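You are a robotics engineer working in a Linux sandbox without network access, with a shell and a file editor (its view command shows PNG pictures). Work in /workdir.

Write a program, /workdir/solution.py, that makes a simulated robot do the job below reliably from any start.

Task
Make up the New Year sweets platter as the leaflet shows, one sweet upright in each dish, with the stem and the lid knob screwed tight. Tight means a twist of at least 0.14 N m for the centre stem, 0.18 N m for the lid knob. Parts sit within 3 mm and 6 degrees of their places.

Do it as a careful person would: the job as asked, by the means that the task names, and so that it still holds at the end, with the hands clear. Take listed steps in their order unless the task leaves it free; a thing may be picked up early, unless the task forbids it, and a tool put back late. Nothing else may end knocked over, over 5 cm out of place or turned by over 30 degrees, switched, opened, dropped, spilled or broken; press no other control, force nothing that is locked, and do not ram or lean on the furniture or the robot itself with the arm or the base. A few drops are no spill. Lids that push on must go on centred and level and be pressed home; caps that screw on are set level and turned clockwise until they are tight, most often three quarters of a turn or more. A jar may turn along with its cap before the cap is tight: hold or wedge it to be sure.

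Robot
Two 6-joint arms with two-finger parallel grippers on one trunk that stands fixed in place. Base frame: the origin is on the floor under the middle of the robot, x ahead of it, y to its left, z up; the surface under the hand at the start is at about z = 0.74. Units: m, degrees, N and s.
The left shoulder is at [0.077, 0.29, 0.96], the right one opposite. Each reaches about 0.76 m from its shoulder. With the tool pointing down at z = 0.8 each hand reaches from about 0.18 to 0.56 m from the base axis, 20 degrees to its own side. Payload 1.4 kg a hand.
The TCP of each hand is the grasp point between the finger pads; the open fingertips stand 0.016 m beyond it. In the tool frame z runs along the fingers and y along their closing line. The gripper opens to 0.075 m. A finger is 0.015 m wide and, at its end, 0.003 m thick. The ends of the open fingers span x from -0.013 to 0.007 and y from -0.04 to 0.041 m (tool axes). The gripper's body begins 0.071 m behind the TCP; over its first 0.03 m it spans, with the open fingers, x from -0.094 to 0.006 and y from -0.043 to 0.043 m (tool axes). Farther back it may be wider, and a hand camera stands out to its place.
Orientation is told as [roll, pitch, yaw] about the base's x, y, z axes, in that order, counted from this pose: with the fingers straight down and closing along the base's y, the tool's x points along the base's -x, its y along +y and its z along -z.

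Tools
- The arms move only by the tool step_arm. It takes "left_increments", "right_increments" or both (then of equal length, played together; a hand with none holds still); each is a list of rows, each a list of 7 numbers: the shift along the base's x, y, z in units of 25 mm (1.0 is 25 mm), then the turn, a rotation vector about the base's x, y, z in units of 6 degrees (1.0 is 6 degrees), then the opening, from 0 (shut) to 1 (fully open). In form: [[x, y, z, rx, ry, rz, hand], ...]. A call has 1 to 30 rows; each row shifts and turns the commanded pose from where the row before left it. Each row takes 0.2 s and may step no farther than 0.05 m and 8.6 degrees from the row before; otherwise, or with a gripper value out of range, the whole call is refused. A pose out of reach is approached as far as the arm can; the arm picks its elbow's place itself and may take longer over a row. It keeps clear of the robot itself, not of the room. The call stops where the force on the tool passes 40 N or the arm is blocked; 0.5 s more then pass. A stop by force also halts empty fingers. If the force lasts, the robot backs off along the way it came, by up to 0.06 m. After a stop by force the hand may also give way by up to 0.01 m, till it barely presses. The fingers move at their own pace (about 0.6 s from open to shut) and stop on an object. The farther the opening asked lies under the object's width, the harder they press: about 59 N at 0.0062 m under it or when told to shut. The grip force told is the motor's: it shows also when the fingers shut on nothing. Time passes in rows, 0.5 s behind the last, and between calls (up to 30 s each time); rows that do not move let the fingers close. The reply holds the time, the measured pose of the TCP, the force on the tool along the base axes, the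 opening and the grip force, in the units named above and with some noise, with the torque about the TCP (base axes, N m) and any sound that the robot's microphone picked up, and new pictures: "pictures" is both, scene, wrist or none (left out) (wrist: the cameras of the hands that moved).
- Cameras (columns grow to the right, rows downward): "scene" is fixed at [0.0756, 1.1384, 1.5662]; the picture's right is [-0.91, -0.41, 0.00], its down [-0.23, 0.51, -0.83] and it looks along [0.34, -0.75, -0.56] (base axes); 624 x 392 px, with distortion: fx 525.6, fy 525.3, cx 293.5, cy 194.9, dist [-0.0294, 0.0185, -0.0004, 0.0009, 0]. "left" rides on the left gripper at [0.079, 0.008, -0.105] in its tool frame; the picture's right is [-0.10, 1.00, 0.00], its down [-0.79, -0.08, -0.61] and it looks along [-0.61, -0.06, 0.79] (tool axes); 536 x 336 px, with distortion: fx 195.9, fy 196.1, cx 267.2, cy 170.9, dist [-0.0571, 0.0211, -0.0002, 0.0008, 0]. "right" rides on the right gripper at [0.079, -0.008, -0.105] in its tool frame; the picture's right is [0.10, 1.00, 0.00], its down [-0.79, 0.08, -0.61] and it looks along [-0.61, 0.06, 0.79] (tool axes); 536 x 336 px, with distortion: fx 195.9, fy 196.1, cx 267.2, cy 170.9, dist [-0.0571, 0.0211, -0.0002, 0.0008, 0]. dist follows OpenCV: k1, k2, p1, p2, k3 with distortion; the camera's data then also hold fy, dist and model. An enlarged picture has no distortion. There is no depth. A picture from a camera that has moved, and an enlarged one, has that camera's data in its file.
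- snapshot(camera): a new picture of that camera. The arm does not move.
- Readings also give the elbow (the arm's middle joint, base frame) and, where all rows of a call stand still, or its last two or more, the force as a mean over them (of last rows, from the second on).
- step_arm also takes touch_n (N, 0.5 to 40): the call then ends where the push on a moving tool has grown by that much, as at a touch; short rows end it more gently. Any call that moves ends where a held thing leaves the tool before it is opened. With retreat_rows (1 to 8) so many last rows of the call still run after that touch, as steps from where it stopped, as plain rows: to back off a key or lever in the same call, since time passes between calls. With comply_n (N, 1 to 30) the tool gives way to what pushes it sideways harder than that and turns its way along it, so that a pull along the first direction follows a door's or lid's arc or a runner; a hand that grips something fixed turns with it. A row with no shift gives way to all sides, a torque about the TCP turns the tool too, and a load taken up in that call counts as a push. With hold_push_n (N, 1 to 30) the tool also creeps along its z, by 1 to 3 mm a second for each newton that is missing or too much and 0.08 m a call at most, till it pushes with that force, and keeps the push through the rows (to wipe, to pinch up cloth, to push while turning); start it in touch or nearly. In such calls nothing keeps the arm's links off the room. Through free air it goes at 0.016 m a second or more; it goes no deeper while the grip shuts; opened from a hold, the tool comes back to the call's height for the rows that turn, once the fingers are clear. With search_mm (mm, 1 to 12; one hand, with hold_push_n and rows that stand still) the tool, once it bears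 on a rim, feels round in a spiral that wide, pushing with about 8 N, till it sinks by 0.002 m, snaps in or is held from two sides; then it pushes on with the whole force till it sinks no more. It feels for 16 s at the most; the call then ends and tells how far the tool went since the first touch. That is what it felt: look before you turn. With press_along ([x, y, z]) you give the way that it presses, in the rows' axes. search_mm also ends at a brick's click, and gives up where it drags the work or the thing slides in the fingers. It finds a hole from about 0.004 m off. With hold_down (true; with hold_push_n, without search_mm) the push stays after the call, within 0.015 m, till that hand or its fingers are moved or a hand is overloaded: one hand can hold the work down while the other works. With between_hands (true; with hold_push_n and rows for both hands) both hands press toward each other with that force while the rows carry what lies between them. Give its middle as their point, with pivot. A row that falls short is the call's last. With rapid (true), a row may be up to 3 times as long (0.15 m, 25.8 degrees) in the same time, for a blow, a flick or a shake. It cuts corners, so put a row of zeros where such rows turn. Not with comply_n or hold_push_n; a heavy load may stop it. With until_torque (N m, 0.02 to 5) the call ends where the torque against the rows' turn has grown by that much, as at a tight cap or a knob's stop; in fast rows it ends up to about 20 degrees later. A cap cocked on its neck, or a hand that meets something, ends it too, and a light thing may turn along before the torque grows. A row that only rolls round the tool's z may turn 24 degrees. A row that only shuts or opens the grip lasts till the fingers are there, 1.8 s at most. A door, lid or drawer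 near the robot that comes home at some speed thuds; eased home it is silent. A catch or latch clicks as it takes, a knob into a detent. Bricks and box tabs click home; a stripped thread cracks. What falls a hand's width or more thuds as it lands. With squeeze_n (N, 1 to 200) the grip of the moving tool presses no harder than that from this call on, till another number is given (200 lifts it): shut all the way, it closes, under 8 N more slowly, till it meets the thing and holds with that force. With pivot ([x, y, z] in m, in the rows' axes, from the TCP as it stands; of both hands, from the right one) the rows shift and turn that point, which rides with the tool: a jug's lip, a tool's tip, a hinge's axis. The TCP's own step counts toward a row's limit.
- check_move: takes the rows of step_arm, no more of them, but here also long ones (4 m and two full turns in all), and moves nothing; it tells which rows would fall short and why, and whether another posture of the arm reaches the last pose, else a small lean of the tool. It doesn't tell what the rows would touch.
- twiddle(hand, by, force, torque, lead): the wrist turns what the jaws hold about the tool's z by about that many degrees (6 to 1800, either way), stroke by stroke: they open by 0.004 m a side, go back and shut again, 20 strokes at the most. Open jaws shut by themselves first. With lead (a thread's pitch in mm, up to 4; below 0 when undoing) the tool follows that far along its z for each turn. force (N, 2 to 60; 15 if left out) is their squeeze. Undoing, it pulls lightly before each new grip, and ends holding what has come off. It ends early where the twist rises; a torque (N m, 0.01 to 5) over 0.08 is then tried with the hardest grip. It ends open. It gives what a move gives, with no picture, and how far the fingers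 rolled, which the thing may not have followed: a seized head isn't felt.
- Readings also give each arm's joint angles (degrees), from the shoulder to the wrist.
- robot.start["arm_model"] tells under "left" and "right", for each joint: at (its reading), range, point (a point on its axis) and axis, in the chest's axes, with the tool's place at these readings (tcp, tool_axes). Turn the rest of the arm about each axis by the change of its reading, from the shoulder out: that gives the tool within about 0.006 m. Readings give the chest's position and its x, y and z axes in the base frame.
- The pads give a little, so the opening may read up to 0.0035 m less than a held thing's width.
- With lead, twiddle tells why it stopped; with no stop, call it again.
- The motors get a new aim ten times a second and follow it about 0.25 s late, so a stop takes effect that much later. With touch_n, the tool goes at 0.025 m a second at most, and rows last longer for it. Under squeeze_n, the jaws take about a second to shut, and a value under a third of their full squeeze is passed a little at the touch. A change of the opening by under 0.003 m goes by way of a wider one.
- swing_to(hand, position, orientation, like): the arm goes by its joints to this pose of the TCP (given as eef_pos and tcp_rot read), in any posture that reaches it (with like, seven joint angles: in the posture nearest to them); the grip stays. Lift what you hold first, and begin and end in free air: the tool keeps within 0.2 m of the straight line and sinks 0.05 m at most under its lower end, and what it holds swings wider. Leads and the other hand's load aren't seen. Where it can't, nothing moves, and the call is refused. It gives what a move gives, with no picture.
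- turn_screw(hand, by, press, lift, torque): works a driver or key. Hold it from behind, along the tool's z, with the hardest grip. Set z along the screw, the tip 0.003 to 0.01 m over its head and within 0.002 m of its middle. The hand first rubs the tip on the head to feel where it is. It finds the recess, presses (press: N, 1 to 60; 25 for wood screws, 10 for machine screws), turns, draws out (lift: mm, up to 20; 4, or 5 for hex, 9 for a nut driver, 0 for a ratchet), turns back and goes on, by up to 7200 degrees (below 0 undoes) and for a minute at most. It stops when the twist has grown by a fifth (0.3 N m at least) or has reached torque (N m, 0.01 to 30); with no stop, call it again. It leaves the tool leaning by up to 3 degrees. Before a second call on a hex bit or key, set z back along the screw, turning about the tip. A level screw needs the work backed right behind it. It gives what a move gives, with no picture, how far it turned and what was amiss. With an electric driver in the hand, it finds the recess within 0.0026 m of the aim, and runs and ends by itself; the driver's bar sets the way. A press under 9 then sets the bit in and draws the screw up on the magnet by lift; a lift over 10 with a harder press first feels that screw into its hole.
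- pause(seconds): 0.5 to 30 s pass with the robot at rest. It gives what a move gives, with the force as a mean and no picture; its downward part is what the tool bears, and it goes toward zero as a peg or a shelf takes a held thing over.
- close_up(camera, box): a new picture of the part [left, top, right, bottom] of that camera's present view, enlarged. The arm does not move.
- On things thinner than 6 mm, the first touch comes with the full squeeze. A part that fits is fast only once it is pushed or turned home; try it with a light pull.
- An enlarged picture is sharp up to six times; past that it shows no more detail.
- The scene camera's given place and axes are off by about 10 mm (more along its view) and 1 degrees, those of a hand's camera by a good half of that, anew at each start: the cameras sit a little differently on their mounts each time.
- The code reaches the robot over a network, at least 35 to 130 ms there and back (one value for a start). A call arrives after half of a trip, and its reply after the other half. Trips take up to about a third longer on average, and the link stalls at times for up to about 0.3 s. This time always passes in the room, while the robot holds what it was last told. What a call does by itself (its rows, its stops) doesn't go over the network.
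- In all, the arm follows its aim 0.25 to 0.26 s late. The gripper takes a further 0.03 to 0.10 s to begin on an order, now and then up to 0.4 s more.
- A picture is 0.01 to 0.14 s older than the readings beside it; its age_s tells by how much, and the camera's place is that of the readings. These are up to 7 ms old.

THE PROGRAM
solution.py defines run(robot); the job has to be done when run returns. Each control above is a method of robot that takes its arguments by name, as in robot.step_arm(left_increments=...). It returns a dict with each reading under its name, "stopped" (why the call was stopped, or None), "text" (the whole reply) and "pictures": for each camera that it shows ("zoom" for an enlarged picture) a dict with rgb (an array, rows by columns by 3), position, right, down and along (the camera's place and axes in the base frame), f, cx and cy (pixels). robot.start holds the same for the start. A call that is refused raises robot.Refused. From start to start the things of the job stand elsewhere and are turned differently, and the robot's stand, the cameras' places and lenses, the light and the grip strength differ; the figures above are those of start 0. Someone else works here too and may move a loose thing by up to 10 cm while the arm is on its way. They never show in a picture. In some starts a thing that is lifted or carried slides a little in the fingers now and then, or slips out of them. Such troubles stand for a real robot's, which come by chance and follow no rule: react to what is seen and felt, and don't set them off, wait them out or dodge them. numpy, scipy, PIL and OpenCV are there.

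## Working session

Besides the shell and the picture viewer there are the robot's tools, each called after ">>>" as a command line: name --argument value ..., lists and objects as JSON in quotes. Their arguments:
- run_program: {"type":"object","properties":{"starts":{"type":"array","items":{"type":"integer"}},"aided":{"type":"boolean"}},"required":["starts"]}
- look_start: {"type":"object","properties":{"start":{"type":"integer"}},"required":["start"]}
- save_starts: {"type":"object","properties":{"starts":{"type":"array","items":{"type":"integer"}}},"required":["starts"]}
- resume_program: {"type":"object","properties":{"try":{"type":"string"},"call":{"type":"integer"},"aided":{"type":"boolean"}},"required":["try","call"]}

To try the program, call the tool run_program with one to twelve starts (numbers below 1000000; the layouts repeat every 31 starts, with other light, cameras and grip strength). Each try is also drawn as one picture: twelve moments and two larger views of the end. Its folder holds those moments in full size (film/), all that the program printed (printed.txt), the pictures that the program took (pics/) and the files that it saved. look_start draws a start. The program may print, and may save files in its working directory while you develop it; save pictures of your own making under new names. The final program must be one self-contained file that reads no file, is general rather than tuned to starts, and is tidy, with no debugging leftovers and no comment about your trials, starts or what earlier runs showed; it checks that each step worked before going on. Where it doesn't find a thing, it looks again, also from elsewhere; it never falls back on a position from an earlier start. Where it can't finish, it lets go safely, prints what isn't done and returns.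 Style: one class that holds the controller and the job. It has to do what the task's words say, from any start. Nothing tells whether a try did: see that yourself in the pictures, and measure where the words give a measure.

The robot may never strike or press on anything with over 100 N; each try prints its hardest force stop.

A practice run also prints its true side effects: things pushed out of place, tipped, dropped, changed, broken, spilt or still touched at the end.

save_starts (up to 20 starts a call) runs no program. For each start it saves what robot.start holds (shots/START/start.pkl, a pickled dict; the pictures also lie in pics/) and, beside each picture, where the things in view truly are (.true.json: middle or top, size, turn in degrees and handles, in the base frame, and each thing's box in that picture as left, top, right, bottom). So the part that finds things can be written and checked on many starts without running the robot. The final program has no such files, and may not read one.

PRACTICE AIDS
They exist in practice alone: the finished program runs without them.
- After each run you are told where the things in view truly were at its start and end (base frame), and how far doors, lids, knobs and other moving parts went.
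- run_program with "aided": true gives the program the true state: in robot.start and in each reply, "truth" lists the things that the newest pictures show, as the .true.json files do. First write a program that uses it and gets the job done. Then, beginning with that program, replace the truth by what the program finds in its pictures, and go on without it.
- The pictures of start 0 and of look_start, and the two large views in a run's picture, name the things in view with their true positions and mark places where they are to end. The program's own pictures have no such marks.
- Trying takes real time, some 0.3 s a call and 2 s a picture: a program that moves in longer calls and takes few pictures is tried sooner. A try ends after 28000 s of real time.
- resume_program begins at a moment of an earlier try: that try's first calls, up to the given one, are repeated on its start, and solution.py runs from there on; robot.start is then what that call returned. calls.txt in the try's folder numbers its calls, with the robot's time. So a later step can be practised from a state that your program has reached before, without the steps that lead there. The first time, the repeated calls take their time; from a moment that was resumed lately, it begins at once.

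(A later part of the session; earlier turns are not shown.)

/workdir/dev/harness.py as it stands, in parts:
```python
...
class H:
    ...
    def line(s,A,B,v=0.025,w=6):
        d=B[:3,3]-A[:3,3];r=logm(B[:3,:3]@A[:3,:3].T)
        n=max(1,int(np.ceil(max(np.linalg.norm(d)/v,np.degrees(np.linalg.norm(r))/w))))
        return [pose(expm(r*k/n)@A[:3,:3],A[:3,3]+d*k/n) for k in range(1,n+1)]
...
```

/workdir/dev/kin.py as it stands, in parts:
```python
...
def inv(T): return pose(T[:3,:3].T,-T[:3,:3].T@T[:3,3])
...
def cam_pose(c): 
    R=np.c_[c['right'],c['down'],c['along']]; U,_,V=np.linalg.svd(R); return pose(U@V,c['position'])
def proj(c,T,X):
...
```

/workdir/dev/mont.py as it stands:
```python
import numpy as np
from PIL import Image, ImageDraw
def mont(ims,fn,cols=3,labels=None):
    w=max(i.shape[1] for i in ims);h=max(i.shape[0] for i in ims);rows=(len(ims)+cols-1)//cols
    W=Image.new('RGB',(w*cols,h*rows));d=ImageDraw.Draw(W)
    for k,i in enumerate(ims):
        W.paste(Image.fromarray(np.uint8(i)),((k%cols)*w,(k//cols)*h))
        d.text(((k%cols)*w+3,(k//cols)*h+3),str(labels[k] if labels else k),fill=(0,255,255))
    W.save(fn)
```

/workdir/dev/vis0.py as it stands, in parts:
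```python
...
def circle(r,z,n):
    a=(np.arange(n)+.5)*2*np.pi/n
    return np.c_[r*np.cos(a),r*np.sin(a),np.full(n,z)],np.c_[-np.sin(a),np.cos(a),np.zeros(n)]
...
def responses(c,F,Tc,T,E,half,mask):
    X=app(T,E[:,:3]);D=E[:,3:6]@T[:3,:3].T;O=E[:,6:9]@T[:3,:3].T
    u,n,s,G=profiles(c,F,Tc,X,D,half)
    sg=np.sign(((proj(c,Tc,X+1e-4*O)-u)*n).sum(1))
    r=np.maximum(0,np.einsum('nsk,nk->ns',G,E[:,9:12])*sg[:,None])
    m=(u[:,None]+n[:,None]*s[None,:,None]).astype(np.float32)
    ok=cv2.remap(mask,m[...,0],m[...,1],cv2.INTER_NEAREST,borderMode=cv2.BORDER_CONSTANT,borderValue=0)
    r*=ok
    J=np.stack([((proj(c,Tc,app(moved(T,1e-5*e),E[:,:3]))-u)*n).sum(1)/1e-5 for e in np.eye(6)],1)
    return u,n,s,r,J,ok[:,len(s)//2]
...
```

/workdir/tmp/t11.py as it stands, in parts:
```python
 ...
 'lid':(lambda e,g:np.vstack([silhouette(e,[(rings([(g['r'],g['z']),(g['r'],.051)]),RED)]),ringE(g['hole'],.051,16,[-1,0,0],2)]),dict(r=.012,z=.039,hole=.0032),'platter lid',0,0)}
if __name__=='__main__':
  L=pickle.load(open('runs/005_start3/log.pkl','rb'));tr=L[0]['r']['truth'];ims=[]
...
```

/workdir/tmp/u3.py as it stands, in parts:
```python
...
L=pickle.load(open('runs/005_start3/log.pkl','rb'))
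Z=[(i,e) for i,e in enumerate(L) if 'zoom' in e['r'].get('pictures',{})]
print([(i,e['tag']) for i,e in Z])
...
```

```bash
mkdir -p /workdir/src && cd /workdir && cat > src/a_geometry.py <<'EOF'
from types import SimpleNamespace

import cv2
import numpy as np

# ---------------------------------------------------------------- geometry

DEG = np.pi / 180
UP = np.array([0.0, 0.0, 1.0])


def rotation(vector):
    return cv2.Rodrigues(np.array(vector, float))[0]


def turn_of(R):
    return cv2.Rodrigues(np.array(R, float))[0].ravel()


def rx(angle):
    return rotation([angle, 0, 0])


def ry(angle):
    return rotation([0, angle, 0])


def rz(angle):
    return rotation([0, 0, angle])


def pose(position=(0, 0, 0), R=np.eye(3)):
    T = np.eye(4)
    T[:3, :3], T[:3, 3] = R, position
    return T


def inverse(T):
    return pose(-T[:3, :3].T @ T[:3, 3], T[:3, :3].T)


def apply(T, points):
    return np.asarray(points) @ T[:3, :3].T + T[:3, 3]


def moved(T, step):
    """T shifted by step[:3] and turned about its own origin by step[3:], in the outer axes."""
    return pose(T[:3, 3] + step[:3], rotation(step[3:]) @ T[:3, :3])


def step_between(A, B):
    return np.r_[B[:3, 3] - A[:3, 3], turn_of(B[:3, :3] @ A[:3, :3].T)]


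def raised(T, height):
    return pose(T[:3, 3] + height * UP, T[:3, :3])


def heading(T):
    return np.arctan2(T[1, 0] - T[0, 1], T[0, 0] + T[1, 1])


def lean_of(T):
    return np.arccos(np.clip(T[2, 2], -1, 1))


def apart(A, B):
    """The level distance between two poses."""
    return np.linalg.norm(A[:2, 3] - B[:2, 3])


def wrapped(angle, period=2 * np.pi):
    return (angle + period / 2) % period - period / 2


def unit(v):
    return v / np.linalg.norm(v, axis=-1, keepdims=True)


def skew(v):
    return np.array([[0, -v[2], v[1]], [v[2], 0, -v[0]], [-v[1], v[0], 0]])


# ---------------------------------------------------------------- the arms

SIDES = {"left": 1.0, "right": -1.0}
DOWN = np.diag([-1.0, 1.0, -1.0])
WRIST_TO_TCP = np.array([0.044, 0.0, 0.1663])
UPPER_ARM, FOREARM, WRIST_DROP = 0.264, np.array([0.245, 0.0, 0.06]), 0.074
JOINT_LOW = np.array([-148, -88, 24, -88, 2, -118]) * DEG
JOINT_HIGH = np.array([173, 118, 175, 88, 178, 118]) * DEG
LINK_MASSES = np.array([1.4, 1.0, 0.45, 0.4, 0.7])


def arm_base(side):
    return np.array([0.06, 0.3 * SIDES[side], 0.96])


def chain(side, q):
    """The tool's pose, and a point on and the direction of each joint's axis."""
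    s, base = SIDES[side], arm_base(side)
    swing = rz(-s * q[0])
    shoulder = base + 0.02 * swing[:, 0]
    elbow = shoulder + UPPER_ARM * (swing @ ry(q[1]))[:, 2]
    wrist = elbow + swing @ ry(q[1] + q[2] - np.pi / 2) @ FOREARM
    pitched = swing @ ry(q[1] + q[2] + q[3] - np.pi)
    hand = wrist - WRIST_DROP * pitched[:, 2]
    leant = pitched @ rx(s * (q[4] - np.pi / 2))
    R = leant @ rz(s * q[5]) @ DOWN
    points = np.array([base, shoulder, elbow, wrist, hand, hand])
    axes = np.array([-s * UP, swing[:, 1], swing[:, 1], swing[:, 1], s * pitched[:, 0], s * leant[:, 2]])
    return pose(hand + R @ WRIST_TO_TCP, R), points, axes


def forward(side, q):
    return chain(side, q)[0]


def jacobian(side, q, point):
    """How a body that rides on the tool shifts at this point, and turns, with each joint."""
    _, points, axes = chain(side, q)
    return np.vstack([np.cross(axes, point - points).T, axes.T])


def joints_at(side, T):
    """The joint angles for a tool pose; the elbow comes out straight where the pose is too far."""
    s, R = SIDES[side], T[:3, :3]
    hand = T[:3, 3] - R @ WRIST_TO_TCP - arm_base(side)
    swing = np.arctan2(hand[1], hand[0])
    M = rz(-swing) @ R @ DOWN
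    pitch = np.arctan2(M[0, 2], M[2, 2])
    out = np.hypot(hand[0], hand[1]) - 0.02 + WRIST_DROP * np.sin(pitch)
    up = hand[2] + WRIST_DROP * np.cos(pitch)
    a, b = UPPER_ARM, np.linalg.norm(FOREARM)
    bend = np.arccos(np.clip((out * out + up * up - a * a - b * b) / (2 * a * b), -1, 1))
    shoulder = np.arctan2(out, up) - np.arctan2(b * np.sin(bend), a + b * np.cos(bend))
    elbow = bend + np.arctan2(FOREARM[2], FOREARM[0])
    return np.array([-s * swing, shoulder, elbow, pitch + np.pi - shoulder - elbow,
                     np.pi / 2 - s * np.arcsin(np.clip(M[1, 2], -1, 1)), s * np.arctan2(M[1, 0], M[1, 1])])


def joint_room(q):
    return min((q - JOINT_LOW).min(), (JOINT_HIGH - q).min())


def gravity_torques(side, q):
    T, points, axes = chain(side, q)
    centres = np.vstack([(points[1:5] + points[2:]) / 2, points[5] + 0.06 * T[:3, 2]])
    weights = np.triu(np.ones((6, 5)), -1) * LINK_MASSES * 9.81
    levers = weights @ centres - weights.sum(1)[:, None] * points
    return (axes * np.cross(levers, -UP)).sum(1)


def read_pose(reply, side):
    roll, pitch, yaw = np.array(reply[side + "_tcp_rot"]) * DEG
    return pose(reply[side + "_eef_pos"], rz(yaw) @ ry(pitch) @ rx(roll) @ DOWN)


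def read_joints(reply, side):
    """The joint readings, with their rounding evened out by the tool's pose."""
    q = np.delete(reply[side + "_joint angles"], 2) * DEG
    T = forward(side, q)
    weight = 1 / np.repeat([1.5e-4, 7e-4], 3)
    A = np.vstack([jacobian(side, q, T[:3, 3]) * weight[:, None], np.eye(6) / 6e-4])
    b = np.r_[step_between(T, read_pose(reply, side)) * weight, np.zeros(6)]
    return q + np.linalg.lstsq(A, b, rcond=None)[0]


def tool_axes(yaw, tilt=0.0):
    """Fingers down and closing level, leant by tilt so that they point out along yaw."""
    return rz(yaw) @ ry(-tilt) @ DOWN


EOF
cat > src/b_shapes.py <<'EOF'
# ---------------------------------------------------------------- the shapes of the things
# A thing's frame has its origin under its middle, with z up. A dish's x points to its curved wall.

G = dict(pR=0.119, pH=0.015, pRi=0.111, pRib=0.0134, pHub=0.020, pHubH=0.0107, pW=0.0005,
         dR=0.108, dL=0.084, dG=0.0024, dT=0.0026, dH=0.024,
         jR=0.022, jH=0.032, jI=0.0182, jB=0.0152, jT=0.018,
         ia0=0.016, ib0=0.011, ia1=0.021, ib1=0.0136, iz1=0.0167, iz2=0.021, ia3=0.0217, ib3=0.015, iD=0.0108,
         kR=0.0138, kH=0.0155, kD=0.0125, sR=0.0123, sH=0.039,
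         lR=0.118, lH=0.03, lT=0.105, bR=0.013, bZ=0.039, bH=0.051, bHole=0.0035)

# Mixes of red, green and blue that rise into a thing, whatever lies behind it.
RED, GOLD, WHITE = (0.7, -0.7, 0), (0, 1, -1.3), (-0.3, 0.3, 1)
GREEN, ORANGE, GREY = (-1, 0.8, 0.2), (0.7, 0, -1), (-1, -0.5, 2)
LIGHT, LIT_RED, LIT_GREEN = (0.4, 0.7, 0.7), (1, -0.2, -0.2), (0.2, 1, 0.6)


def ring(radius, z, squash=1.0, corners=72):
    a = np.linspace(0, 2 * np.pi, corners + 1)
    return np.c_[radius * np.cos(a), squash * radius * np.sin(a), np.full(len(a), z)]


def dome(radius, z0, z1):
    return [ring(radius * np.cos(a), z0 + (z1 - z0) * np.sin(a), corners=32) for a in (0, 0.3, 0.6, 0.9, 1.2, 1.5)]


def petal(inset, z):
    """A dish's outline, anticlockwise."""
    radius, flat, gap = G["dR"] - inset, G["dR"] - G["dL"] + inset, G["dG"] + inset
    half = (flat / 2 - gap) / np.cos(30 * DEG)
    a = np.linspace(-1, 1, 25) * (30 * DEG - np.arcsin(gap / radius))
    xy = np.vstack([[flat, -half], np.c_[radius * np.cos(a), radius * np.sin(a)], [flat, half], [flat, -half]])
    return np.c_[xy - [G["dR"] - G["dL"] / 2, 0], np.full(len(xy), z)]


def trace(line, count):
    """Evenly spaced points along a line of corners, and its direction at each."""
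    s = np.r_[0, np.cumsum(np.linalg.norm(np.diff(line, axis=0), axis=1))]
    at = (np.arange(count) + 0.5) / count * s[-1]
    ahead, here, behind = (np.transpose([np.interp(at + d * s[-1] / count, s, c) for c in line.T])
                           for d in (0.3, 0, -0.3))
    return here, unit(ahead - behind)


def crease(line, count, colour, sign=1, facing=(-2, 2)):
    """Edge rows along a level line: point, direction, the way the colour rises, the colour,
    and the range in which the line's right-hand side must face the eye for the edge to show."""
    points, along = trace(line, count)
    return np.c_[points, along, sign * np.cross(UP, along), np.tile(np.r_[colour, facing], (count, 1))]


def shapes():
    ribs = [crease(np.array([[r0, G["pW"] * s, G["pRib"]], [r1, G["pW"] * s, G["pRib"]]]) @ rz(a).T, 12, LIGHT, 1, (0.15, 2))
            for a in np.arange(30, 360, 60) * DEG for r0, r1, s in ((0.026, 0.1, 1), (0.1, 0.026, -1))]
    platter = [crease(ring(G["pR"], G["pH"]), 110, RED, 1, (-2, 0.05)),
               crease(ring(G["pR"], G["pH"]), 110, LIT_RED, 1, (0.2, 2)),
               crease(ring(G["pRi"], G["pH"]), 90, LIGHT, -1, (-2, -0.2)),
               crease(ring(G["pHub"], G["pHubH"]), 24, LIGHT, 1, (0.2, 2))] + ribs
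    rim, bore = petal(0, G["dH"]), petal(G["dT"], G["dH"])
    cream = [crease(rim, 80, WHITE), crease(bore, 70, LIGHT, -1, (-2, -0.1))]
    green = [crease(rim, 80, GREEN, 1, (-2, 0.1)), crease(rim, 80, LIT_GREEN, 1, (0.1, 2)),
             crease(bore, 70, LIT_GREEN, -1, (-2, -0.1)), crease(petal(0, 0), 40, GREEN, 1, (0.1, 2))]
    jelly = [crease(ring(G["jR"], G["jH"]), 36, WHITE), crease(ring(G["jI"], G["jH"]), 30, ORANGE)]
    oval = lambda a, b, z: ring(a, z, b / a, 32)
    out = dict(
        platter=(platter, []), cream=(cream, []), green=(green, []),
        jelly=(jelly, [([oval(G["jB"], G["jB"], 0), oval(G["jT"], G["jT"], 0.03)], ORANGE, 40),
                       ([ring(G["jR"], G["jH"]), ring(G["jR"], G["jH"] - 0.001)], None, 0)]),
        ingot=([], [([oval(G["ia0"], G["ib0"], 0), oval(G["ia1"], G["ib1"], G["iz1"])], GOLD, 50),
                    ([oval(0.024, 0.0165, G["iz2"]), oval(G["ia3"], G["ib3"], G["iz2"] + 0.002)], GOLD, 60),
                    (dome(G["iD"], 0.031 - G["iD"], 0.031), GOLD, 30)]),
        knob=([], [([ring(G["kR"], 0), ring(G["kR"], G["kH"])] + dome(G["kD"], G["kH"], 0.026), GOLD, 60)]),
        stem=([], [([ring(G["sR"], 0), ring(G["sR"], G["sH"])], GOLD, 60),
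                   ([ring(0.003, G["sH"]), ring(0.003, 0.066), ring(0.0015, 0.068)], GREY, 24)]),
        lid=([crease(ring(G["bHole"], G["bH"]), 10, RED, -1)],
             [([ring(G["bR"], G["bZ"]), ring(G["bR"], G["bH"])], RED, 36)]),
    )
    return {k: (np.vstack(c) if c else np.zeros((0, 14)), [(np.vstack(r), col, n) for r, col, n in p]) for k, (c, p) in out.items()}


SHAPES = shapes()


def contours(eye, lumps):
    """Edge rows along the outline that a union of convex lumps shows to the eye."""
    ahead = unit(-eye)
    across = unit(np.cross(ahead, [0.01, 0.02, 1]))
    axes = np.c_[across, np.cross(ahead, across), ahead]

    def flat(points):
        p = (points - eye) @ axes
        return p[:, :2] / p[:, 2:]

    hulls = [p[cv2.convexHull(np.float32(1000 * flat(p)), returnPoints=False)[:, 0]] for p, _, _ in lumps]
    hulls = [np.vstack([h, h[:1]]) for h in hulls]
    rows = []
    for hull, (body, colour, count) in zip(hulls, lumps):
        if colour is None:
            continue
        points, along = trace(hull, count)
        shown = np.ones(count, bool)
        for other in (flat(h) for h in hulls if h is not hull):
            sides, offsets = unit(np.diff(other, axis=0)), flat(points)[:, None] - other[:-1]
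            shown &= (sides[:, 0] * offsets[..., 1] - sides[:, 1] * offsets[..., 0]).min(1) < -0.001
        rows.append(np.c_[points, along, unit(body.mean(0) - points), np.tile(colour, (count, 1))][shown])
    return rows


def edges(kind, eye):
    """The edges that a thing shows to an eye, both in its own frame."""
    creases, lumps = SHAPES[kind]
    facing = (np.cross(creases[:, 3:6], UP) * unit(eye - creases[:, :3])).sum(1)
    rows = [creases[(facing > creases[:, 12]) & (facing <= creases[:, 13]), :12]] + contours(eye, lumps)
    if kind == "lid":
        rows += contours(eye, [(np.vstack([ring(G["lR"], 0), ring(G["lR"], G["lH"]), ring(G["lT"], G["bZ"])]), GREY, 90)])
    return np.vstack(rows)


EOF
cat > src/c_vision.py <<'EOF'
# ---------------------------------------------------------------- measuring in pictures


def camera_pose(picture):
    U, _, V = np.linalg.svd(np.c_[picture["right"], picture["down"], picture["along"]])
    return pose(picture["position"], U @ V)


def project(view, points):
    p = (np.asarray(points) - view.T[:3, 3]) @ view.T[:3, :3]
    x, y = p[..., 0] / np.maximum(p[..., 2], 1e-3), p[..., 1] / np.maximum(p[..., 2], 1e-3)
    k1, k2, p1, p2, k3 = view.dist
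    r2 = np.minimum(x * x + y * y, 4.0)
    gain = 1 + r2 * (k1 + r2 * (k2 + r2 * k3))
    bent = x * gain + 2 * p1 * x * y + p2 * (r2 + 2 * x * x), y * gain + p1 * (r2 + 2 * y * y) + 2 * p2 * x * y
    return np.stack(bent, -1) * view.focal + view.centre


def rays(view, pixels):
    K = np.array([[view.focal[0], 0, view.centre[0]], [0, view.focal[1], view.centre[1]], [0, 0, 1]])
    xy = cv2.undistortPoints(np.reshape(pixels, (-1, 1, 2)).astype(float), K, view.dist)[:, 0]
    return np.c_[xy, np.ones(len(xy))] @ view.T[:3, :3].T


def on_level(view, pixels, z):
    """Where the rays through these pixels meet the level z."""
    r = rays(view, pixels)
    return view.T[:3, 3] + r * ((z - view.T[2, 3]) / np.minimum(r[:, 2], -1e-3))[:, None]


def pixels_per_metre(view, T):
    return view.focal[0] / max(0.05, (T[:3, 3] - view.T[:3, 3]) @ view.T[:3, 2])


def sample(image, pixels):
    pixels = np.float32(pixels)
    return cv2.remap(image, pixels[..., 0], pixels[..., 1], cv2.INTER_LINEAR)


def edges_in(view, kind, T):
    """A thing's edge points, their pixels, the picture's direction in which the colour rises, the colour."""
    rows = edges(kind, apply(inverse(T), view.T[:3, 3]))
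    points = apply(T, rows[:, :3])
    pixels = project(view, points)
    along, rise = (project(view, points + 1e-4 * rows[:, k:k + 3] @ T[:3, :3].T) - pixels for k in (3, 6))
    normals = unit(along[:, ::-1] * [1, -1] + 1e-12)
    return points, pixels, normals * np.sign((normals * rise).sum(1))[:, None], rows[:, 9:12]


def search(view, kind, guesses, reach, grain=0.0012):
    """The guess whose edges lie best on the picture's when slid by up to reach, and its score (0 to 1)."""
    density = pixels_per_metre(view, guesses[0])
    scale = min(1.0, 1 / (grain * density))
    span = int(reach * density * scale) + 1
    small = cv2.GaussianBlur(cv2.resize(view.image, None, fx=scale, fy=scale, interpolation=cv2.INTER_AREA), (0, 0), 0.8)
    gain = cv2.resize(view.free, small.shape[1::-1]) / (cv2.GaussianBlur(small.mean(2), (0, 0), 2) + 20)
    slopes, best = {}, (-1, guesses[0])
    for T in guesses:
        _, pixels, normals, colours = edges_in(view, kind, T)
        total = np.zeros((2 * span + 1,) * 2, np.float32)
        for (u, v), (nx, ny), colour in zip(np.int32(np.round((pixels + 0.5) * scale - 0.5)) + span, np.float32(normals), map(tuple, colours)):
            if colour not in slopes:
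                slopes[colour] = [np.pad(g * gain / 0.04, 2 * span) for g in np.gradient(small @ np.float32(colour))]
            if 0 <= v < small.shape[0] + 2 * span and 0 <= u < small.shape[1] + 2 * span:
                gy, gx = (g[v:v + 2 * span + 1, u:u + 2 * span + 1] for g in slopes[colour])
                total += np.clip(gx * nx + gy * ny - 0.5 * np.abs(gx * ny - gy * nx), 0, 1)
        v, u = np.unravel_index(total.argmax(), total.shape)
        if total[v, u] / len(pixels) > best[0]:
            middle = T[:3, 3] + 0.02 * UP
            shifted = on_level(view, project(view, middle) + np.array([u - span, v - span]) / scale, middle[2])[0]
            best = total[v, u] / len(pixels), pose(T[:3, 3] + shifted - middle, T[:3, :3])
    return best[1], best[0]


def fit(view, kind, T, spread, slack=0.002, hidden=None):
    """Draws a thing's edges onto the picture's, from a pose that is at most about slack off.
    spread holds the six standard deviations by which the pose may leave T."""
    density, start, prior = pixels_per_metre(view, T), T, np.diag(1 / np.square(spread))
    finest = max(1.0, 0.0003 * density)
    for window in np.r_[np.geomspace(max(2.0, slack * density), finest, 5), finest]:
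        points, pixels, normals, colours = edges_in(view, kind, T)
        pitch = max(0.5, window / 6)
        offsets = np.arange(-int(2.5 * window / pitch) - 2, int(2.5 * window / pitch) + 3) * pitch
        lines = pixels[:, None] + normals[:, None] * offsets[:, None]
        along = normals[:, None, ::-1] * [1, -1]
        profiles = sum(sample(view.image, lines + k * 2 * pitch * along) for k in (-1, 0, 1)) / 3
        rise = np.gradient(np.einsum("nsk,nk->ns", profiles, colours), pitch, axis=1) / (profiles.mean((1, 2)) + 20)[:, None]
        free = sample(view.free, lines) > 0.99
        shown = free[:, len(offsets) // 2] & (True if hidden is None else ~hidden(points))
        before, here, after = rise[:, :-2], rise[:, 1:-1], rise[:, 2:]
        peaks = np.maximum(here, 0) * (here >= before) * (here >= after) * free[:, 1:-1] * shown[:, None]
        places = offsets[1:-1] + pitch * np.clip((before - after) / np.minimum(2 * (before + after) - 4 * here, -1e-9), -0.5, 0.5)
        J = np.stack([((project(view, apply(moved(T, 1e-5 * e) @ inverse(T), points)) - pixels) * normals).sum(1) / 1e-5
                      for e in np.eye(6)], 1)
        step, each = np.zeros(6), np.arange(len(points))
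        for _ in range(4):
            pick = (peaks * np.exp(-0.5 * ((places - (J @ step)[:, None]) / window) ** 2)).argmax(1)
            found, strength = places[each, pick], peaks[each, pick]
            for _ in range(2):
                weights = np.minimum(1, strength / 0.04) ** 2 / (1 + ((found - J @ step) / (0.4 * window)) ** 2) / (0.5 * window) ** 2
                information = J.T @ (J * weights[:, None])
                step = np.linalg.solve(information + prior, J.T @ (weights * found) - prior @ step_between(start, T))
        T = moved(T, step)
    agree = (np.abs(found - J @ step) < 1.2 * finest) & (strength > 0.02)
    return SimpleNamespace(T=T, information=information, shown=shown.mean(), match=agree.sum() / max(12, shown.sum()),
                           pixels=pixels[shown], found=(pixels + normals * found[:, None])[shown], agree=agree[shown], normals=normals[shown], weights=weights[shown])


EOF
cat > dev/lib.py <<'EOF'
import sys,pickle,glob,os
sys.path.insert(0,'/workdir/dev')
for f in sorted(glob.glob('/workdir/src/[a-c]_*.py')): exec(compile(open(f).read(),f,'exec'))
from mont import mont
np.set_printoptions(precision=4,suppress=True,linewidth=170)
KIND={'round platter':('platter',90),'cream petal dish':('cream',90),'green petal dish':('green',90),'jelly cup':('jelly',0),'chocolate ingot':('ingot',0),'platter lid':('lid',0),'centre stem':('stem',0),'lid knob':('knob',0)}
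def truths(tr):
    return [(KIND[t['name']][0],pose([*t['centre'][:2],t['foot_top_z'][0]],rz((t['yaw']+KIND[t['name']][1])*DEG))) for t in tr if t['name'] in KIND]
def darkfree(rgb):
    g=cv2.GaussianBlur(rgb,(0,0),1).astype(int);m=((g.max(2)<70)&(g.max(2)-g.min(2)<20)).astype(np.uint8)
    m=cv2.morphologyEx(m,cv2.MORPH_OPEN,np.ones((5,5)));n,lab=cv2.connectedComponents(m);keep=[k for k in np.unique(lab[-3]) if k]
    m=np.isin(lab,keep).astype(np.uint8)
    m=1-cv2.dilate(m,np.ones((5,5)));m[:2]=0;m[-2:]=0;m[:,:2]=0;m[:,-2:]=0;return m.astype(np.float32)
def mkview(c,side,M):
    C=camera_pose(c)
    return SimpleNamespace(rgb=c['rgb'],image=cv2.GaussianBlur(np.float32(c['rgb']),(0,0),0.6),free=darkfree(c['rgb']),T=C,side=side,q=joints_at(side,C@inverse(M)),M=M,
        focal=np.array([c['f'],c.get('fy',c['f'])]),centre=np.array([c['cx'],c['cy']]),dist=np.array(c.get('dist',np.zeros(5)),float))
def dots(im,px,col,k=1):
    for p in px:
        if abs(p).max()<5000: cv2.circle(im,(int(round((p[0]+.5)*k-.5)),int(round((p[1]+.5)*k-.5))),1 if k>1 else 0,col,-1)
def show(view,fits,k=2):
    im=cv2.resize(view.rgb,None,fx=k,fy=k,interpolation=cv2.INTER_CUBIC)
    for f in fits: dots(im,f.pixels[f.agree],(0,255,255),k);dots(im,f.pixels[~f.agree],(255,0,255),k)
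    return im
EOF
cat > tmp/u4.py <<'EOF'
import sys;sys.path.insert(0,'dev')
from lib import *
import time
from scipy.optimize import least_squares
def campose(v,x):
    return forward(v.side,v.q+x[:6])@moved(v.M,x[6:12])
def resect(v,obs):
    # camera pose from fits with true poses
    C=v.T
    for it in range(3):
        A=np.eye(6)*1e-3;b=np.zeros(6)
        for k,P,f in obs:
            To=C@inverse(v.T)@f.T;e=step_between(To,P);R=np.kron(np.eye(2),(C@inverse(v.T))[:3,:3])
            S=np.linalg.inv(R@f.information@R.T+np.eye(6))+np.diag(np.r_[[.0004**2]*3,[.004**2]*2,.006**2]);d=To[:3,3]-C[:3,3]
            S[:3,:3]+=np.outer(d,d)*(.003 if k in('platter','cream','green') else .03)**2
            if k not in('platter','cream','green'): S[3:,3:]+=np.eye(3)
            W=np.linalg.inv(S);W/=1+(e@W@e/20 if it else 0);J=np.eye(6);J[:3,3:]=-skew(d);A+=J.T@W@J;b+=J.T@W@e
        C=moved(C,np.linalg.solve(A,b))
    return C,A
if __name__=='__main__':
  OUT=[]
  for st in (0,3,8,12,17):
    L=pickle.load(open(f'runs/009_start{st}/log.pkl','rb'));TR=truths(L[0]['r']['truth'])
    if len(TR)<16: TR=max((truths(e['r'].get('truth',[])) for e in L),key=len)
    for side in SIDES:
        M=inverse(read_pose(L[0]['r'],side))@camera_pose(L[0]['r']['pictures'][side])
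        V=[]
        for e in L:
            if e['tag']=='view' and side in e['r']['pictures']:
                v=mkview(e['r']['pictures'][side],side,M);v.lag=joints_at(side,e['cmd'][side])-v.q;V.append(v)
        x=np.zeros(12);t0=time.time()
        for ps in range(3):
            D=[]
            for v in V:
                v.T=campose(v,x);obs=[]
                for k,P in TR:
                    if ps==0 and k!='platter': continue
                    if ps==1 and k not in('platter','cream','green','jelly'): continue
                    px=edges_in(v,k,P)[1]
                    if (sample(v.free,px[None])>.9).mean()<.6 or np.linalg.norm(P[:3,3]-v.T[:3,3])>.55: continue
                    if ps==0: T,sc=search(v,k,[raised(pose(P[:3,3],rz(a*DEG)@P[:3,:3]),z) for z in(0,-.02,.02) for a in(-6,-3,0,3,6)],.06,.003)
                    else: T,sc=search(v,k,[P],.02 if ps==1 else .008)
                    big=k in('platter','cream','green')
                    f=fit(v,k,T,[.02]*3+[.06 if big else .01]*3,slack=.008 if ps==0 else .003)
                    if f.match>.65: obs.append((k,P,f))
                if obs and any(k in('platter','cream','green') for k,_,_ in obs) or len(obs)>2:
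                    C,A=resect(v,obs);D.append((v,C,A,obs))
            def res(x): return np.r_[np.concatenate([np.linalg.cholesky(np.linalg.inv(np.linalg.inv(A)+np.diag([1e-6]*3+[1e-5]*3))).T@step_between(C,campose(v,x)) for v,C,A,o in D]),x/np.r_[[.06]*6,[.006]*3,[.01]*3]]
            r=least_squares(res,x,x_scale=.01,loss='soft_l1');x=r.x
            print(st,side,ps,len(D),sum(len(d[3]) for d in D),'off',(x[:6]/DEG).round(1),'cam',(x[6:9]*1e3).round(1),(x[9:]/DEG).round(1),'cost',round(r.cost,1),round(time.time()-t0))
        for v,C,A,obs in D: v.T0=v.T;v.T=C;v.A=A;v.st=st;v.obs=obs;del v.image;OUT.append(v)
  pickle.dump(OUT,open('tmp/V.pkl','wb'))
EOF
python3 tmp/u4.py
```

```text
0 left 0 16 16 off [ 1.3  1.3 -1.6  1.5  4.  -1.8] cam [-4.7  4.1  2. ] [-0.   0.1 -0. ] cost 67.3 3
0 left 1 31 147 off [ 1.6  1.  -1.3  1.6  3.6 -1.5] cam [-5.7  4.1  3.6] [-0.4  0.1 -0. ] cost 187.8 8
0 left 2 33 174 off [ 1.6  1.1 -1.3  1.4  3.7 -1.6] cam [-5.1  4.2  2.8] [-0.3  0.2 -0. ] cost 209.4 13
0 right 0 16 16 off [ 0.3  0.2  0.2 -0.8  1.1 -1.3] cam [-2.9  5.5  4.9] [ 0.4 -0.5 -0.1] cost 30.0 2
0 right 1 17 60 off [ 0.3 -0.1  1.1 -1.7  1.1 -0.9] cam [-2.5  5.9  5.1] [ 0.5 -0.5 -0.1] cost 40.9 4
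0 right 2 32 180 off [ 0.2 -0.1  0.9 -1.3  0.8 -0.9] cam [-2.5  6.2  6.1] [ 0.5 -0.5 -0.1] cost 67.7 11
3 left 0 18 18 off [ 0.4  0.9  0.   1.4  0.8 -5. ] cam [-2.   8.9 -1.4] [ 0.1  0.2 -0. ] cost 167.9 2
3 left 1 33 167 off [ 0.5  1.4 -1.4  2.4  0.6 -5. ] cam [-4.2  3.   2.8] [-0.1  0.5  0. ] cost 177.0 7
3 left 2 33 182 off [ 0.5  1.5 -1.4  2.3  0.6 -5. ] cam [-4.2  3.1  2.5] [-0.1  0.5  0. ] cost 177.4 12
3 right 0 15 15 off [-0.6  0.5 -0.1  0.8 -0.8  2.2] cam [0.8 4.6 3. ] [ 0.4  0.2 -0. ] cost 23.2 2
3 right 1 18 72 off [-0.6  0.5 -0.1  0.6 -0.7  1.8] cam [1.7 3.8 3.5] [ 0.1  0.2 -0. ] cost 40.4 5
3 right 2 32 178 off [-0.5  0.6  0.2  0.  -0.9  1.8] cam [1.8 4.1 1.7] [ 0.2  0.2 -0. ] cost 103.4 11
8 left 0 14 14 off [-0.4  3.6 -4.8  5.1  1.  -1.1] cam [-3.4 -1.4  4.6] [-0.   0.2  0.1] cost 118.1 2
8 left 1 30 131 off [ 0.   2.5 -4.3  5.4  0.6 -0.7] cam [-5.6 -2.  12.4] [-0.3  0.7  0.1] cost 297.7 6
8 left 2 33 183 off [-0.2  2.6 -4.2  5.1  0.6 -0.9] cam [-5.3 -2.4 11.5] [-0.3  0.7  0.1] cost 344.8 12
8 right 0 13 13 off [ 0.2  0.4 -0.3  0.2  0.5 -0.3] cam [ 0.6 -3.1 -3. ] [0.1 0.2 0. ] cost 32.7 2
8 right 1 14 44 off [ 0.2 -0.   0.7 -1.   0.7 -0.3] cam [-0.1 -2.5 -3.5] [0.1 0.5 0. ] cost 44.8 3
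8 right 2 32 167 off [-0.1  0.1  0.6 -0.9 -0.1 -0.4] cam [ 0.2 -2.3 -3.6] [0.2 0.4 0. ] cost 100.9 10
12 left 0 17 17 off [-0.3  0.   0.5 -0.8 -0.6  1. ] cam [-12.4  -0.9   4.9] [-0.2 -0.6 -0. ] cost 43.9 3
12 left 1 31 132 off [-0.5 -0.3  0.6 -0.8 -0.9  1.1] cam [-13.3  -1.5   6.2] [-0.3 -0.4 -0. ] cost 81.8 8
12 left 2 33 161 off [-0.5 -0.2  0.7 -0.9 -0.9  1.1] cam [-13.3  -1.7   5.8] [-0.4 -0.4 -0. ] cost 92.3 14
12 right 0 14 14 off [-0.9  2.7 -3.4  4.   0.8 -0.7] cam [-1.7  0.7 -0.9] [ 0.1  0.1 -0. ] cost 66.3 3
12 right 1 17 53 off [-0.9  2.8 -2.7  3.1  0.9 -0.8] cam [-1.6  0.6 -2.6] [ 0.1 -0.  -0. ] cost 92.2 5
12 right 2 32 176 off [-0.6  1.6 -2.5  3.8  0.4 -0.5] cam [-4.2  2.   6.3] [ 0.2  0.2 -0. ] cost 257.6 10
17 left 0 16 16 off [ 0.4  2.1 -5.   6.7  2.2 -2.9] cam [-2.6 -0.5  7.9] [-0.4  0.3  0.1] cost 92.4 3
17 left 1 29 128 off [ 1.   2.  -3.2  5.1  2.3 -2.2] cam [-4.8 -1.3  3.9] [-0.4  0.4  0.1] cost 269.2 6
17 left 2 32 181 off [ 0.8  2.  -3.3  5.1  2.2 -2.3] cam [-4.4 -0.8  4.7] [-0.4  0.4  0.1] cost 319.5 11
17 right 0 13 13 off [-1.   1.9 -2.1  3.5 -0.8 -0.8] cam [-2.4  0.2 -5.4] [-0.3 -0.5 -0. ] cost 61.3 2
17 right 1 11 34 off [-1.4  1.8 -2.   3.5 -1.1 -1.9] cam [-1.7  0.5 -0.6] [-0.  -0.6 -0.1] cost 63.8 3
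17 right 2 32 169 off [-1.3  1.8 -2.2  3.1 -1.9 -1.7] cam [-2.1  2.8  1.7] [ 0.2 -0.2 -0.1] cost 208.0 9
```

```bash
cd /workdir && cat > tmp/u5.py <<'EOF'
import sys;sys.path.insert(0,'dev')
from lib import *
V=pickle.load(open('tmp/V.pkl','rb'))
def feats(v,S):
    g=gravity_torques(v.side,v.q);F={}
    T=forward(v.side,v.q);J=jacobian(v.side,v.q,v.T[:3,3]);_,P,A=chain(v.side,v.q)
    F['flex']=(J[:,1:5]*g[1:5],[.01,.01,.02,.02])
    F['lag']=(J*np.tanh(v.lag/.003),[.005]*6)
    F['sgn']=(J[:,3:6]*np.tanh(g[3:6]/.03),[.01]*3)
    F['gain']=(J*(v.q-S),[.03]*6)
    F['sin']=(np.c_[J*np.sin(v.q),J*np.cos(v.q)],[.02]*12)
    F['sin2']=(np.c_[J*np.sin(2*v.q),J*np.cos(2*v.q)],[.01]*12)
    F['len']=(np.vstack([np.array([unit(P[k+1]-P[k]) for k in range(4)]).T,np.zeros((3,4))]),[.004]*4)
    B=np.eye(6);B[:3,3:]=-skew(v.T[:3,3]-P[0]);F['base']=(B[:,:5],[.005]*3+[.01]*2)
    return F
def run(S,terms,verbose=False):
    qm=np.mean([v.q for v in S],0);FS=[feats(v,qm) for v in S]
    sig=np.r_[[.06]*6,[.008]*3,[.01]*3,np.concatenate([FS[0][t][1] for t in terms]+[[]])];x=np.zeros(len(sig))
    X=[np.hstack([f[t][0] for t in terms]+[np.zeros((6,0))]) for f in FS]
    for it in range(6):
        H=np.diag(1/sig**2);b=-x/sig**2;E=[];cost=0
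        for v,Xv in zip(S,X):
            Tt=forward(v.side,v.q+x[:6]);C=moved(Tt@moved(v.M,x[6:12]),Xv@x[12:]);e=step_between(C,v.T)
            J=np.hstack([jacobian(v.side,v.q+x[:6],C[:3,3]),np.kron(np.eye(2),Tt[:3,:3]),Xv]);Jq=J[:,:6]
            W=np.linalg.inv(np.linalg.inv(v.A)+Jq@Jq.T*(.05*DEG)**2);c=e@W@e;W/=1+c/30 if it>1 else 1;cost+=30*np.log1p(c/30)
            H+=J.T@W@J;b+=J.T@W@e
            ctr=np.mean([o[1][:3,3] for o in v.obs],0);E.append(e[:3]+np.cross(e[3:],ctr-C[:3,3]))
        x+=np.linalg.solve(H,b)
    ev=cost+(x**2/sig**2).sum()+np.linalg.slogdet(H*np.outer(sig,sig))[1]
    return ev,cost,x,np.array(E)
if __name__=='__main__':
  G_=[[v for v in V if v.st==st and v.side==s] for st in(0,3,8,12,17) for s in SIDES]
  for terms in([],['flex'],['lag'],['gain'],['sin'],['len'],['base'],['flex','lag'],['flex','lag','sgn'],['flex','lag','gain'],['flex','lag','sin'],['flex','lag','sin2'],['flex','lag','len'],['flex','lag','base'],['flex','lag','base','gain'],['flex','lag','base','len','gain']):
    R=[run(S,terms) for S in G_];print(str(terms).ljust(40),np.array([r[0] for r in R]).round(0).astype(int),round(sum(r[0] for r in R)),round(sum(r[1] for r in R)),(np.vstack([r[3] for r in R]).std(0)*1e3).round(2))
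EOF
python3 tmp/u5.py
```

```text
[]                                       [1573  523 1530  766 2224  807  739 1832 2048 1350] 13394 12550 [3.09 5.2  3.2 ]
['flex']                                 [1464  502 1355  725 2086  812  675 1673 2007 1224] 12523 11453 [2.81 5.1  2.52]
['lag']                                  [1448  402 1448  697 2132  717  689 1793 2000 1160] 12485 11330 [2.88 4.96 2.88]
['gain']                                 [1304  473 1146  674 1652  805  666 1265 1523 1121] 10630 9376 [1.96 2.51 2.45]
['sin']                                  [1284  482 1130  652 1640  776  656 1252 1527 1110] 10509 9104 [2.04 2.49 2.54]
['len']                                  [1475  491 1332  730 1931  815  719 1659 1851 1211] 12215 11105 [2.74 5.12 2.35]
['base']                                 [499 433 448 548 643 462 446 456 634 607] 5176 3922 [1.33 1.7  2.07]
['flex', 'lag']                          [1389  407 1311  658 2026  704  583 1664 1958 1140] 11839 10456 [2.58 4.83 2.4 ]
['flex', 'lag', 'sgn']                   [1395  413 1295  642 2021  707  574 1667 1962 1140] 11817 10340 [2.57 4.81 2.41]
['flex', 'lag', 'gain']                  [1201  416 1064  598 1548  705  591 1211 1523 1066] 9922 8238 [1.79 2.26 2.37]
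['flex', 'lag', 'sin']                   [1186  426 1043  583 1538  690  579 1207 1546 1049] 9847 8024 [1.88 2.25 2.46]
['flex', 'lag', 'sin2']                  [1150  429 1037  588 1566  700  573 1217 1486 1053] 9800 7951 [1.83 2.26 2.41]
['flex', 'lag', 'len']                   [1352  411 1220  639 1761  710  593 1600 1831 1083] 11199 9628 [2.58 4.79 2.24]
['flex', 'lag', 'base']                  [306 323 289 397 440 305 292 329 534 419] 3634 1812 [1.04 1.37 1.96]
['flex', 'lag', 'base', 'gain']          [329 345 314 422 446 327 316 352 545 432] 3828 1724 [1.   1.35 1.95]
['flex', 'lag', 'base', 'len', 'gain']   [334 351 323 430 443 332 324 357 551 435] 3878 1675 [0.97 1.35 1.94]
```

```bash
cd /workdir && cat > tmp/u6.py <<'EOF'
import sys;sys.path.insert(0,'dev');sys.path.insert(0,'tmp')
from u5 import *
import u5
G_=[[v for v in V if v.st==st and v.side==s] for st in(0,3,8,12,17) for s in SIDES]
f0=u5.feats
def f1(v,S):
    F=f0(v,S);F['base']=(F['base'][0],[.015]*3+[.04]*2);F['baseT']=(F['base'][0][:,:3],[.015]*3);F['baseR']=(F['base'][0][:,3:],[.04]*2)
    F['lag1']=(F['lag'][0].sum(1,keepdims=True),[.005]);return F
u5.feats=f1
for terms in(['base','flex','lag'],['baseR','flex','lag'],['baseT','flex','lag'],['base','flex','lag1'],['base','flex','lag','sgn']):
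    R=[run(S,terms) for S in G_];print(terms,round(sum(r[0] for r in R)),round(sum(r[1] for r in R)),(np.vstack([r[3] for r in R]).std(0)*1e3).round(2),(np.median(abs(np.vstack([r[3] for r in R])),0)*1e3).round(2))
for S in G_:
    ev,c,x,E=run(S,['base','flex','lag'])
    print(S[0].st,S[0].side[0],'off',(x[:6]/DEG).round(1),'cam',(x[6:9]*1e3).round(1),'base',(x[12:15]*1e3).round(1),(x[15:17]/DEG).round(2),'flex',(x[17:21]/DEG).round(2),'lag',(x[21:27]/DEG).round(2))
EOF
python3 tmp/u6.py
```

```text
['base', 'flex', 'lag'] 3674 1811 [1.03 1.37 1.96] [0.42 0.37 0.36]
['baseR', 'flex', 'lag'] 8052 6437 [1.63 2.34 2.24] [0.79 0.96 0.65]
['baseT', 'flex', 'lag'] 5226 3560 [1.12 1.44 2.19] [0.49 0.42 0.73]
['base', 'flex', 'lag1'] 3781 2184 [1.1  1.42 1.95] [0.55 0.56 0.48]
['base', 'flex', 'lag', 'sgn'] 3688 1733 [0.99 1.37 1.97] [0.33 0.35 0.36]
0 l off [ 0.9  0.6 -0.8  1.6  3.3 -2.1] cam [-6.   4.1  3.5] base [ 7.  -5.5 -2.5] [ 0.03 -1.57] flex [0.06 0.19 0.54 1.86] lag [-0.18 -0.09 -0.02 -0.03 -0.08 -0.09]
0 r off [ 0.2  0.1  1.1 -1.5  0.9 -1. ] cam [-3.2  6.   8.2] base [-0.6  0.5  1.1] [ 0.2  -0.73] flex [ 0.04 -0.03  0.41  1.17] lag [-0.18 -0.07 -0.04 -0.03 -0.04 -0.09]
3 l off [ 0.1  0.1  0.3  2.6  0.5 -5.1] cam [-2.3  3.2  1.4] base [10.4 -4.6 -3.3] [-0.03 -0.64] flex [ 0.03 -0.03  0.63  1.25] lag [-0.16 -0.08 -0.06 -0.06 -0.1  -0.1 ]
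3 r off [-0.3 -0.3 -0.5  0.9 -1.   2. ] cam [1.8 4.  4.9] base [ 4.3 -1.6 -1.7] [-0.03 -0.23] flex [0.03 0.15 0.39 1.43] lag [-0.18 -0.06 -0.03 -0.08 -0.08 -0.11]
8 l off [-0.  -0.   1.   3.8  0.6 -0.8] cam [-5.  -2.   7.3] base [17.1 -1.6 -4.1] [-0.1  -1.07] flex [ 0.07 -0.12  0.85  1.62] lag [-0.18 -0.12 -0.04 -0.04 -0.11 -0.11]
8 r off [-0.   1.1  0.7 -0.5 -0.  -0.2] cam [-0.7 -3.1 -0.1] base [-1.  -0.7 -1.2] [ 0.21 -1.65] flex [ 0.03 -0.09  0.61  1.8 ] lag [-0.17 -0.07 -0.01 -0.05 -0.1  -0.1 ]
12 l off [-0.3  0.   0.1 -0.7 -1.2  1.2] cam [-13.5  -1.4   8.4] base [-0.3  1.8 -0.1] [ 0.18 -0.99] flex [0.05 0.09 0.46 1.26] lag [-0.17 -0.05 -0.03 -0.05 -0.09 -0.05]
12 r off [-0.1  0.6  0.1  3.1  0.7  0.1] cam [-1.2  0.1  1.6] base [14.2  1.9 -4.8] [ 0.33 -1.31] flex [0.02 0.04 0.59 1.8 ] lag [-0.2  -0.1  -0.06 -0.07 -0.1  -0.1 ]
17 l off [ 0.9 -0.2  1.   3.7  2.6 -2.4] cam [-0.8  0.4 -2.3] base [16.5 -4.4 -3.7] [-0.36 -0.46] flex [ 0.06 -0.15  0.81  1.6 ] lag [-0.19 -0.1  -0.03 -0.07 -0.1  -0.11]
17 r off [-0.2  0.2  0.6  3.7 -1.6 -0.5] cam [-2.6  0.3 -1.4] base [12.7 -4.7 -8.7] [ 0.34 -1.04] flex [ 0.07 -0.2   0.59  1.66] lag [-0.17 -0.1  -0.01 -0.14 -0.08 -0.14]
```

```bash
cd /workdir
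cat > dev/cal.py <<'EOF'
from lib import *
# x: off6, mount6, base5, flex5 (j2..j6), lag6
def true_tool(side,q,lag,x):
    g=gravity_torques(side,q);d=x[:6]+np.r_[0,x[17:22]]*g+x[22:28]*np.tanh(lag/.003);b=pose(arm_base(side))
    return moved(b,np.r_[x[12:17],0])@inverse(b)@forward(side,q+d),q+d,g
def true_cam(v,x): return true_tool(v.side,v.q,v.lag,x)[0]@moved(v.M,x[6:12])
def solve(S,mu,sig,qn=.04):
    x=mu.copy()
    for it in range(6):
        H=np.diag(1/sig**2);b=(mu-x)/sig**2;E=[];cost=0
        for v in S:
            Tt,q,g=true_tool(v.side,v.q,v.lag,x);C=Tt@moved(v.M,x[6:12]);e=step_between(C,v.T)
            Jq=jacobian(v.side,q,C[:3,3]-x[12:15]);B=np.eye(6);B[:3,3:]=-skew(C[:3,3]-arm_base(v.side))
            J=np.hstack([Jq,np.kron(np.eye(2),Tt[:3,:3]),B[:,:5],(Jq*g)[:,1:],Jq*np.tanh(v.lag/.003)])
            W=np.linalg.inv(np.linalg.inv(v.A)+Jq@Jq.T*(qn*DEG)**2);c=e@W@e;W/=1+c/15 if it>1 else 1;cost+=15*np.log1p(c/15)
            H+=J.T@W@J;b+=J.T@W@e
            ctr=np.mean([o[1][:3,3] for o in v.obs],0);E.append(e[:3]+np.cross(e[3:],ctr-C[:3,3]))
        x+=np.linalg.solve(H,b)
    return x,np.linalg.inv(H),cost,np.array(E)
if __name__=='__main__':
    V=pickle.load(open('tmp/V.pkl','rb'));keys=[(st,s) for st in(0,3,8,12,17) for s in SIDES]
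    mu=np.zeros(28);sig=np.r_[[.05]*6,[.007]*3,[.01]*3,[.012]*3,[.02]*2,[.01,.01,.02,.03,.03],[.004]*6]
    for em in range(12):
        R=[solve([v for v in V if (v.st,v.side)==k],mu,sig) for k in keys];X=np.array([r[0] for r in R])
        mu[17:]=X.mean(0)[17:];mu[16]=X[:,16].mean();sig[16:]=np.sqrt(((X-mu)**2+np.array([np.diag(r[1]) for r in R])).mean(0))[16:]
    print('mu',(mu[16:]/DEG).round(3),'\nsig',(sig[16:]/DEG).round(3),sum(r[2] for r in R),(np.median(abs(np.vstack([r[3] for r in R])),0)*1e3).round(2))
    for k,r in zip(keys,R):
        x=r[0];print(k,'off',(x[:6]/DEG).round(1),'cam',(x[6:9]*1e3).round(1),(x[9:12]/DEG).round(1),'base',(x[12:15]*1e3).round(1),(x[15:17]/DEG).round(2))
    s=np.sqrt(np.diag(R[0][1]));print('sd',(s[:6]/DEG).round(2),(s[6:9]*1e3).round(1),(s[12:15]*1e3).round(1))
    pickle.dump(dict(zip(keys,[r[0] for r in R])),open('tmp/X.pkl','wb'))
EOF
python3 dev/cal.py
```

```text
mu [-0.99   0.048  0.003  0.62   1.679  0.    -0.18  -0.089 -0.034 -0.058 -0.086 -0.1  ] 
sig [0.419 0.006 0.05  0.042 0.132 1.719 0.005 0.011 0.008 0.012 0.009 0.015] 1786.668090335496 [0.39 0.38 0.41]
(0, 'left') off [ 0.9  0.7 -0.3  1.6  3.3 -2.1] cam [-5.8  4.1  3.3] [-0.4 -0.2 -0. ] base [ 6.8 -5.3 -2.8] [ 0.04 -1.58]
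(0, 'right') off [ 0.2  0.1  0.9 -1.4  0.9 -1. ] cam [-3.3  6.  10. ] [ 0.5 -0.5 -0.1] base [-1.2  0.3  2.4] [ 0.24 -0.85]
(3, 'left') off [ 0.1 -0.   0.   2.6  0.5 -5.1] cam [-2.3  3.2  2. ] [-0.1  0.3  0.2] base [10.3 -4.5 -2.9] [-0.05 -0.67]
(3, 'right') off [-0.3 -0.4  0.1  1.  -1.   2.1] cam [1.9 4.  5.7] [0.3 0.1 0. ] base [ 4.3 -1.6 -1.3] [-0.   -0.24]
(8, 'left') off [-0.   0.3  0.3  3.9  0.6 -0.8] cam [-4.8 -2.1  6.9] [-0.4  0.2 -0.1] base [16.9 -1.6 -4.2] [-0.11 -1.12]
(8, 'right') off [ 0.   0.9  0.6 -0.6  0.  -0.4] cam [-0.9 -2.7 -0.3] [0.1 0.4 0.2] base [-0.7 -0.6 -1.1] [ 0.21 -1.58]
(12, 'left') off [-0.3  0.1  0.4 -0.8 -1.1  1.1] cam [-13.4  -1.5   9.3] [-0.4 -0.5 -0.2] base [-0.7  1.9  0.7] [ 0.16 -1.04]
(12, 'right') off [-0.1  0.2  0.3  3.1  0.7  0.1] cam [-1.3  0.2  1.5] [ 0.1 -0.  -0.1] base [14.7  2.  -4.9] [ 0.33 -1.24]
(17, 'left') off [ 0.9 -0.1  0.4  3.6  2.6 -2.4] cam [-0.7  0.3 -2.1] [-0.3  0.3  0. ] base [16.3 -4.3 -2.7] [-0.37 -0.51]
(17, 'right') off [-0.2  0.5 -0.1  3.4 -1.7 -0.7] cam [-2.4  0.6 -0.9] [ 0.3 -0.7 -0. ] base [12.6 -4.8 -6.8] [ 0.3  -1.07]
sd [0.04 0.14 0.24 0.14 0.05 0.53] [0.3 1.1 0.5] [0.3 0.3 0.8]
```

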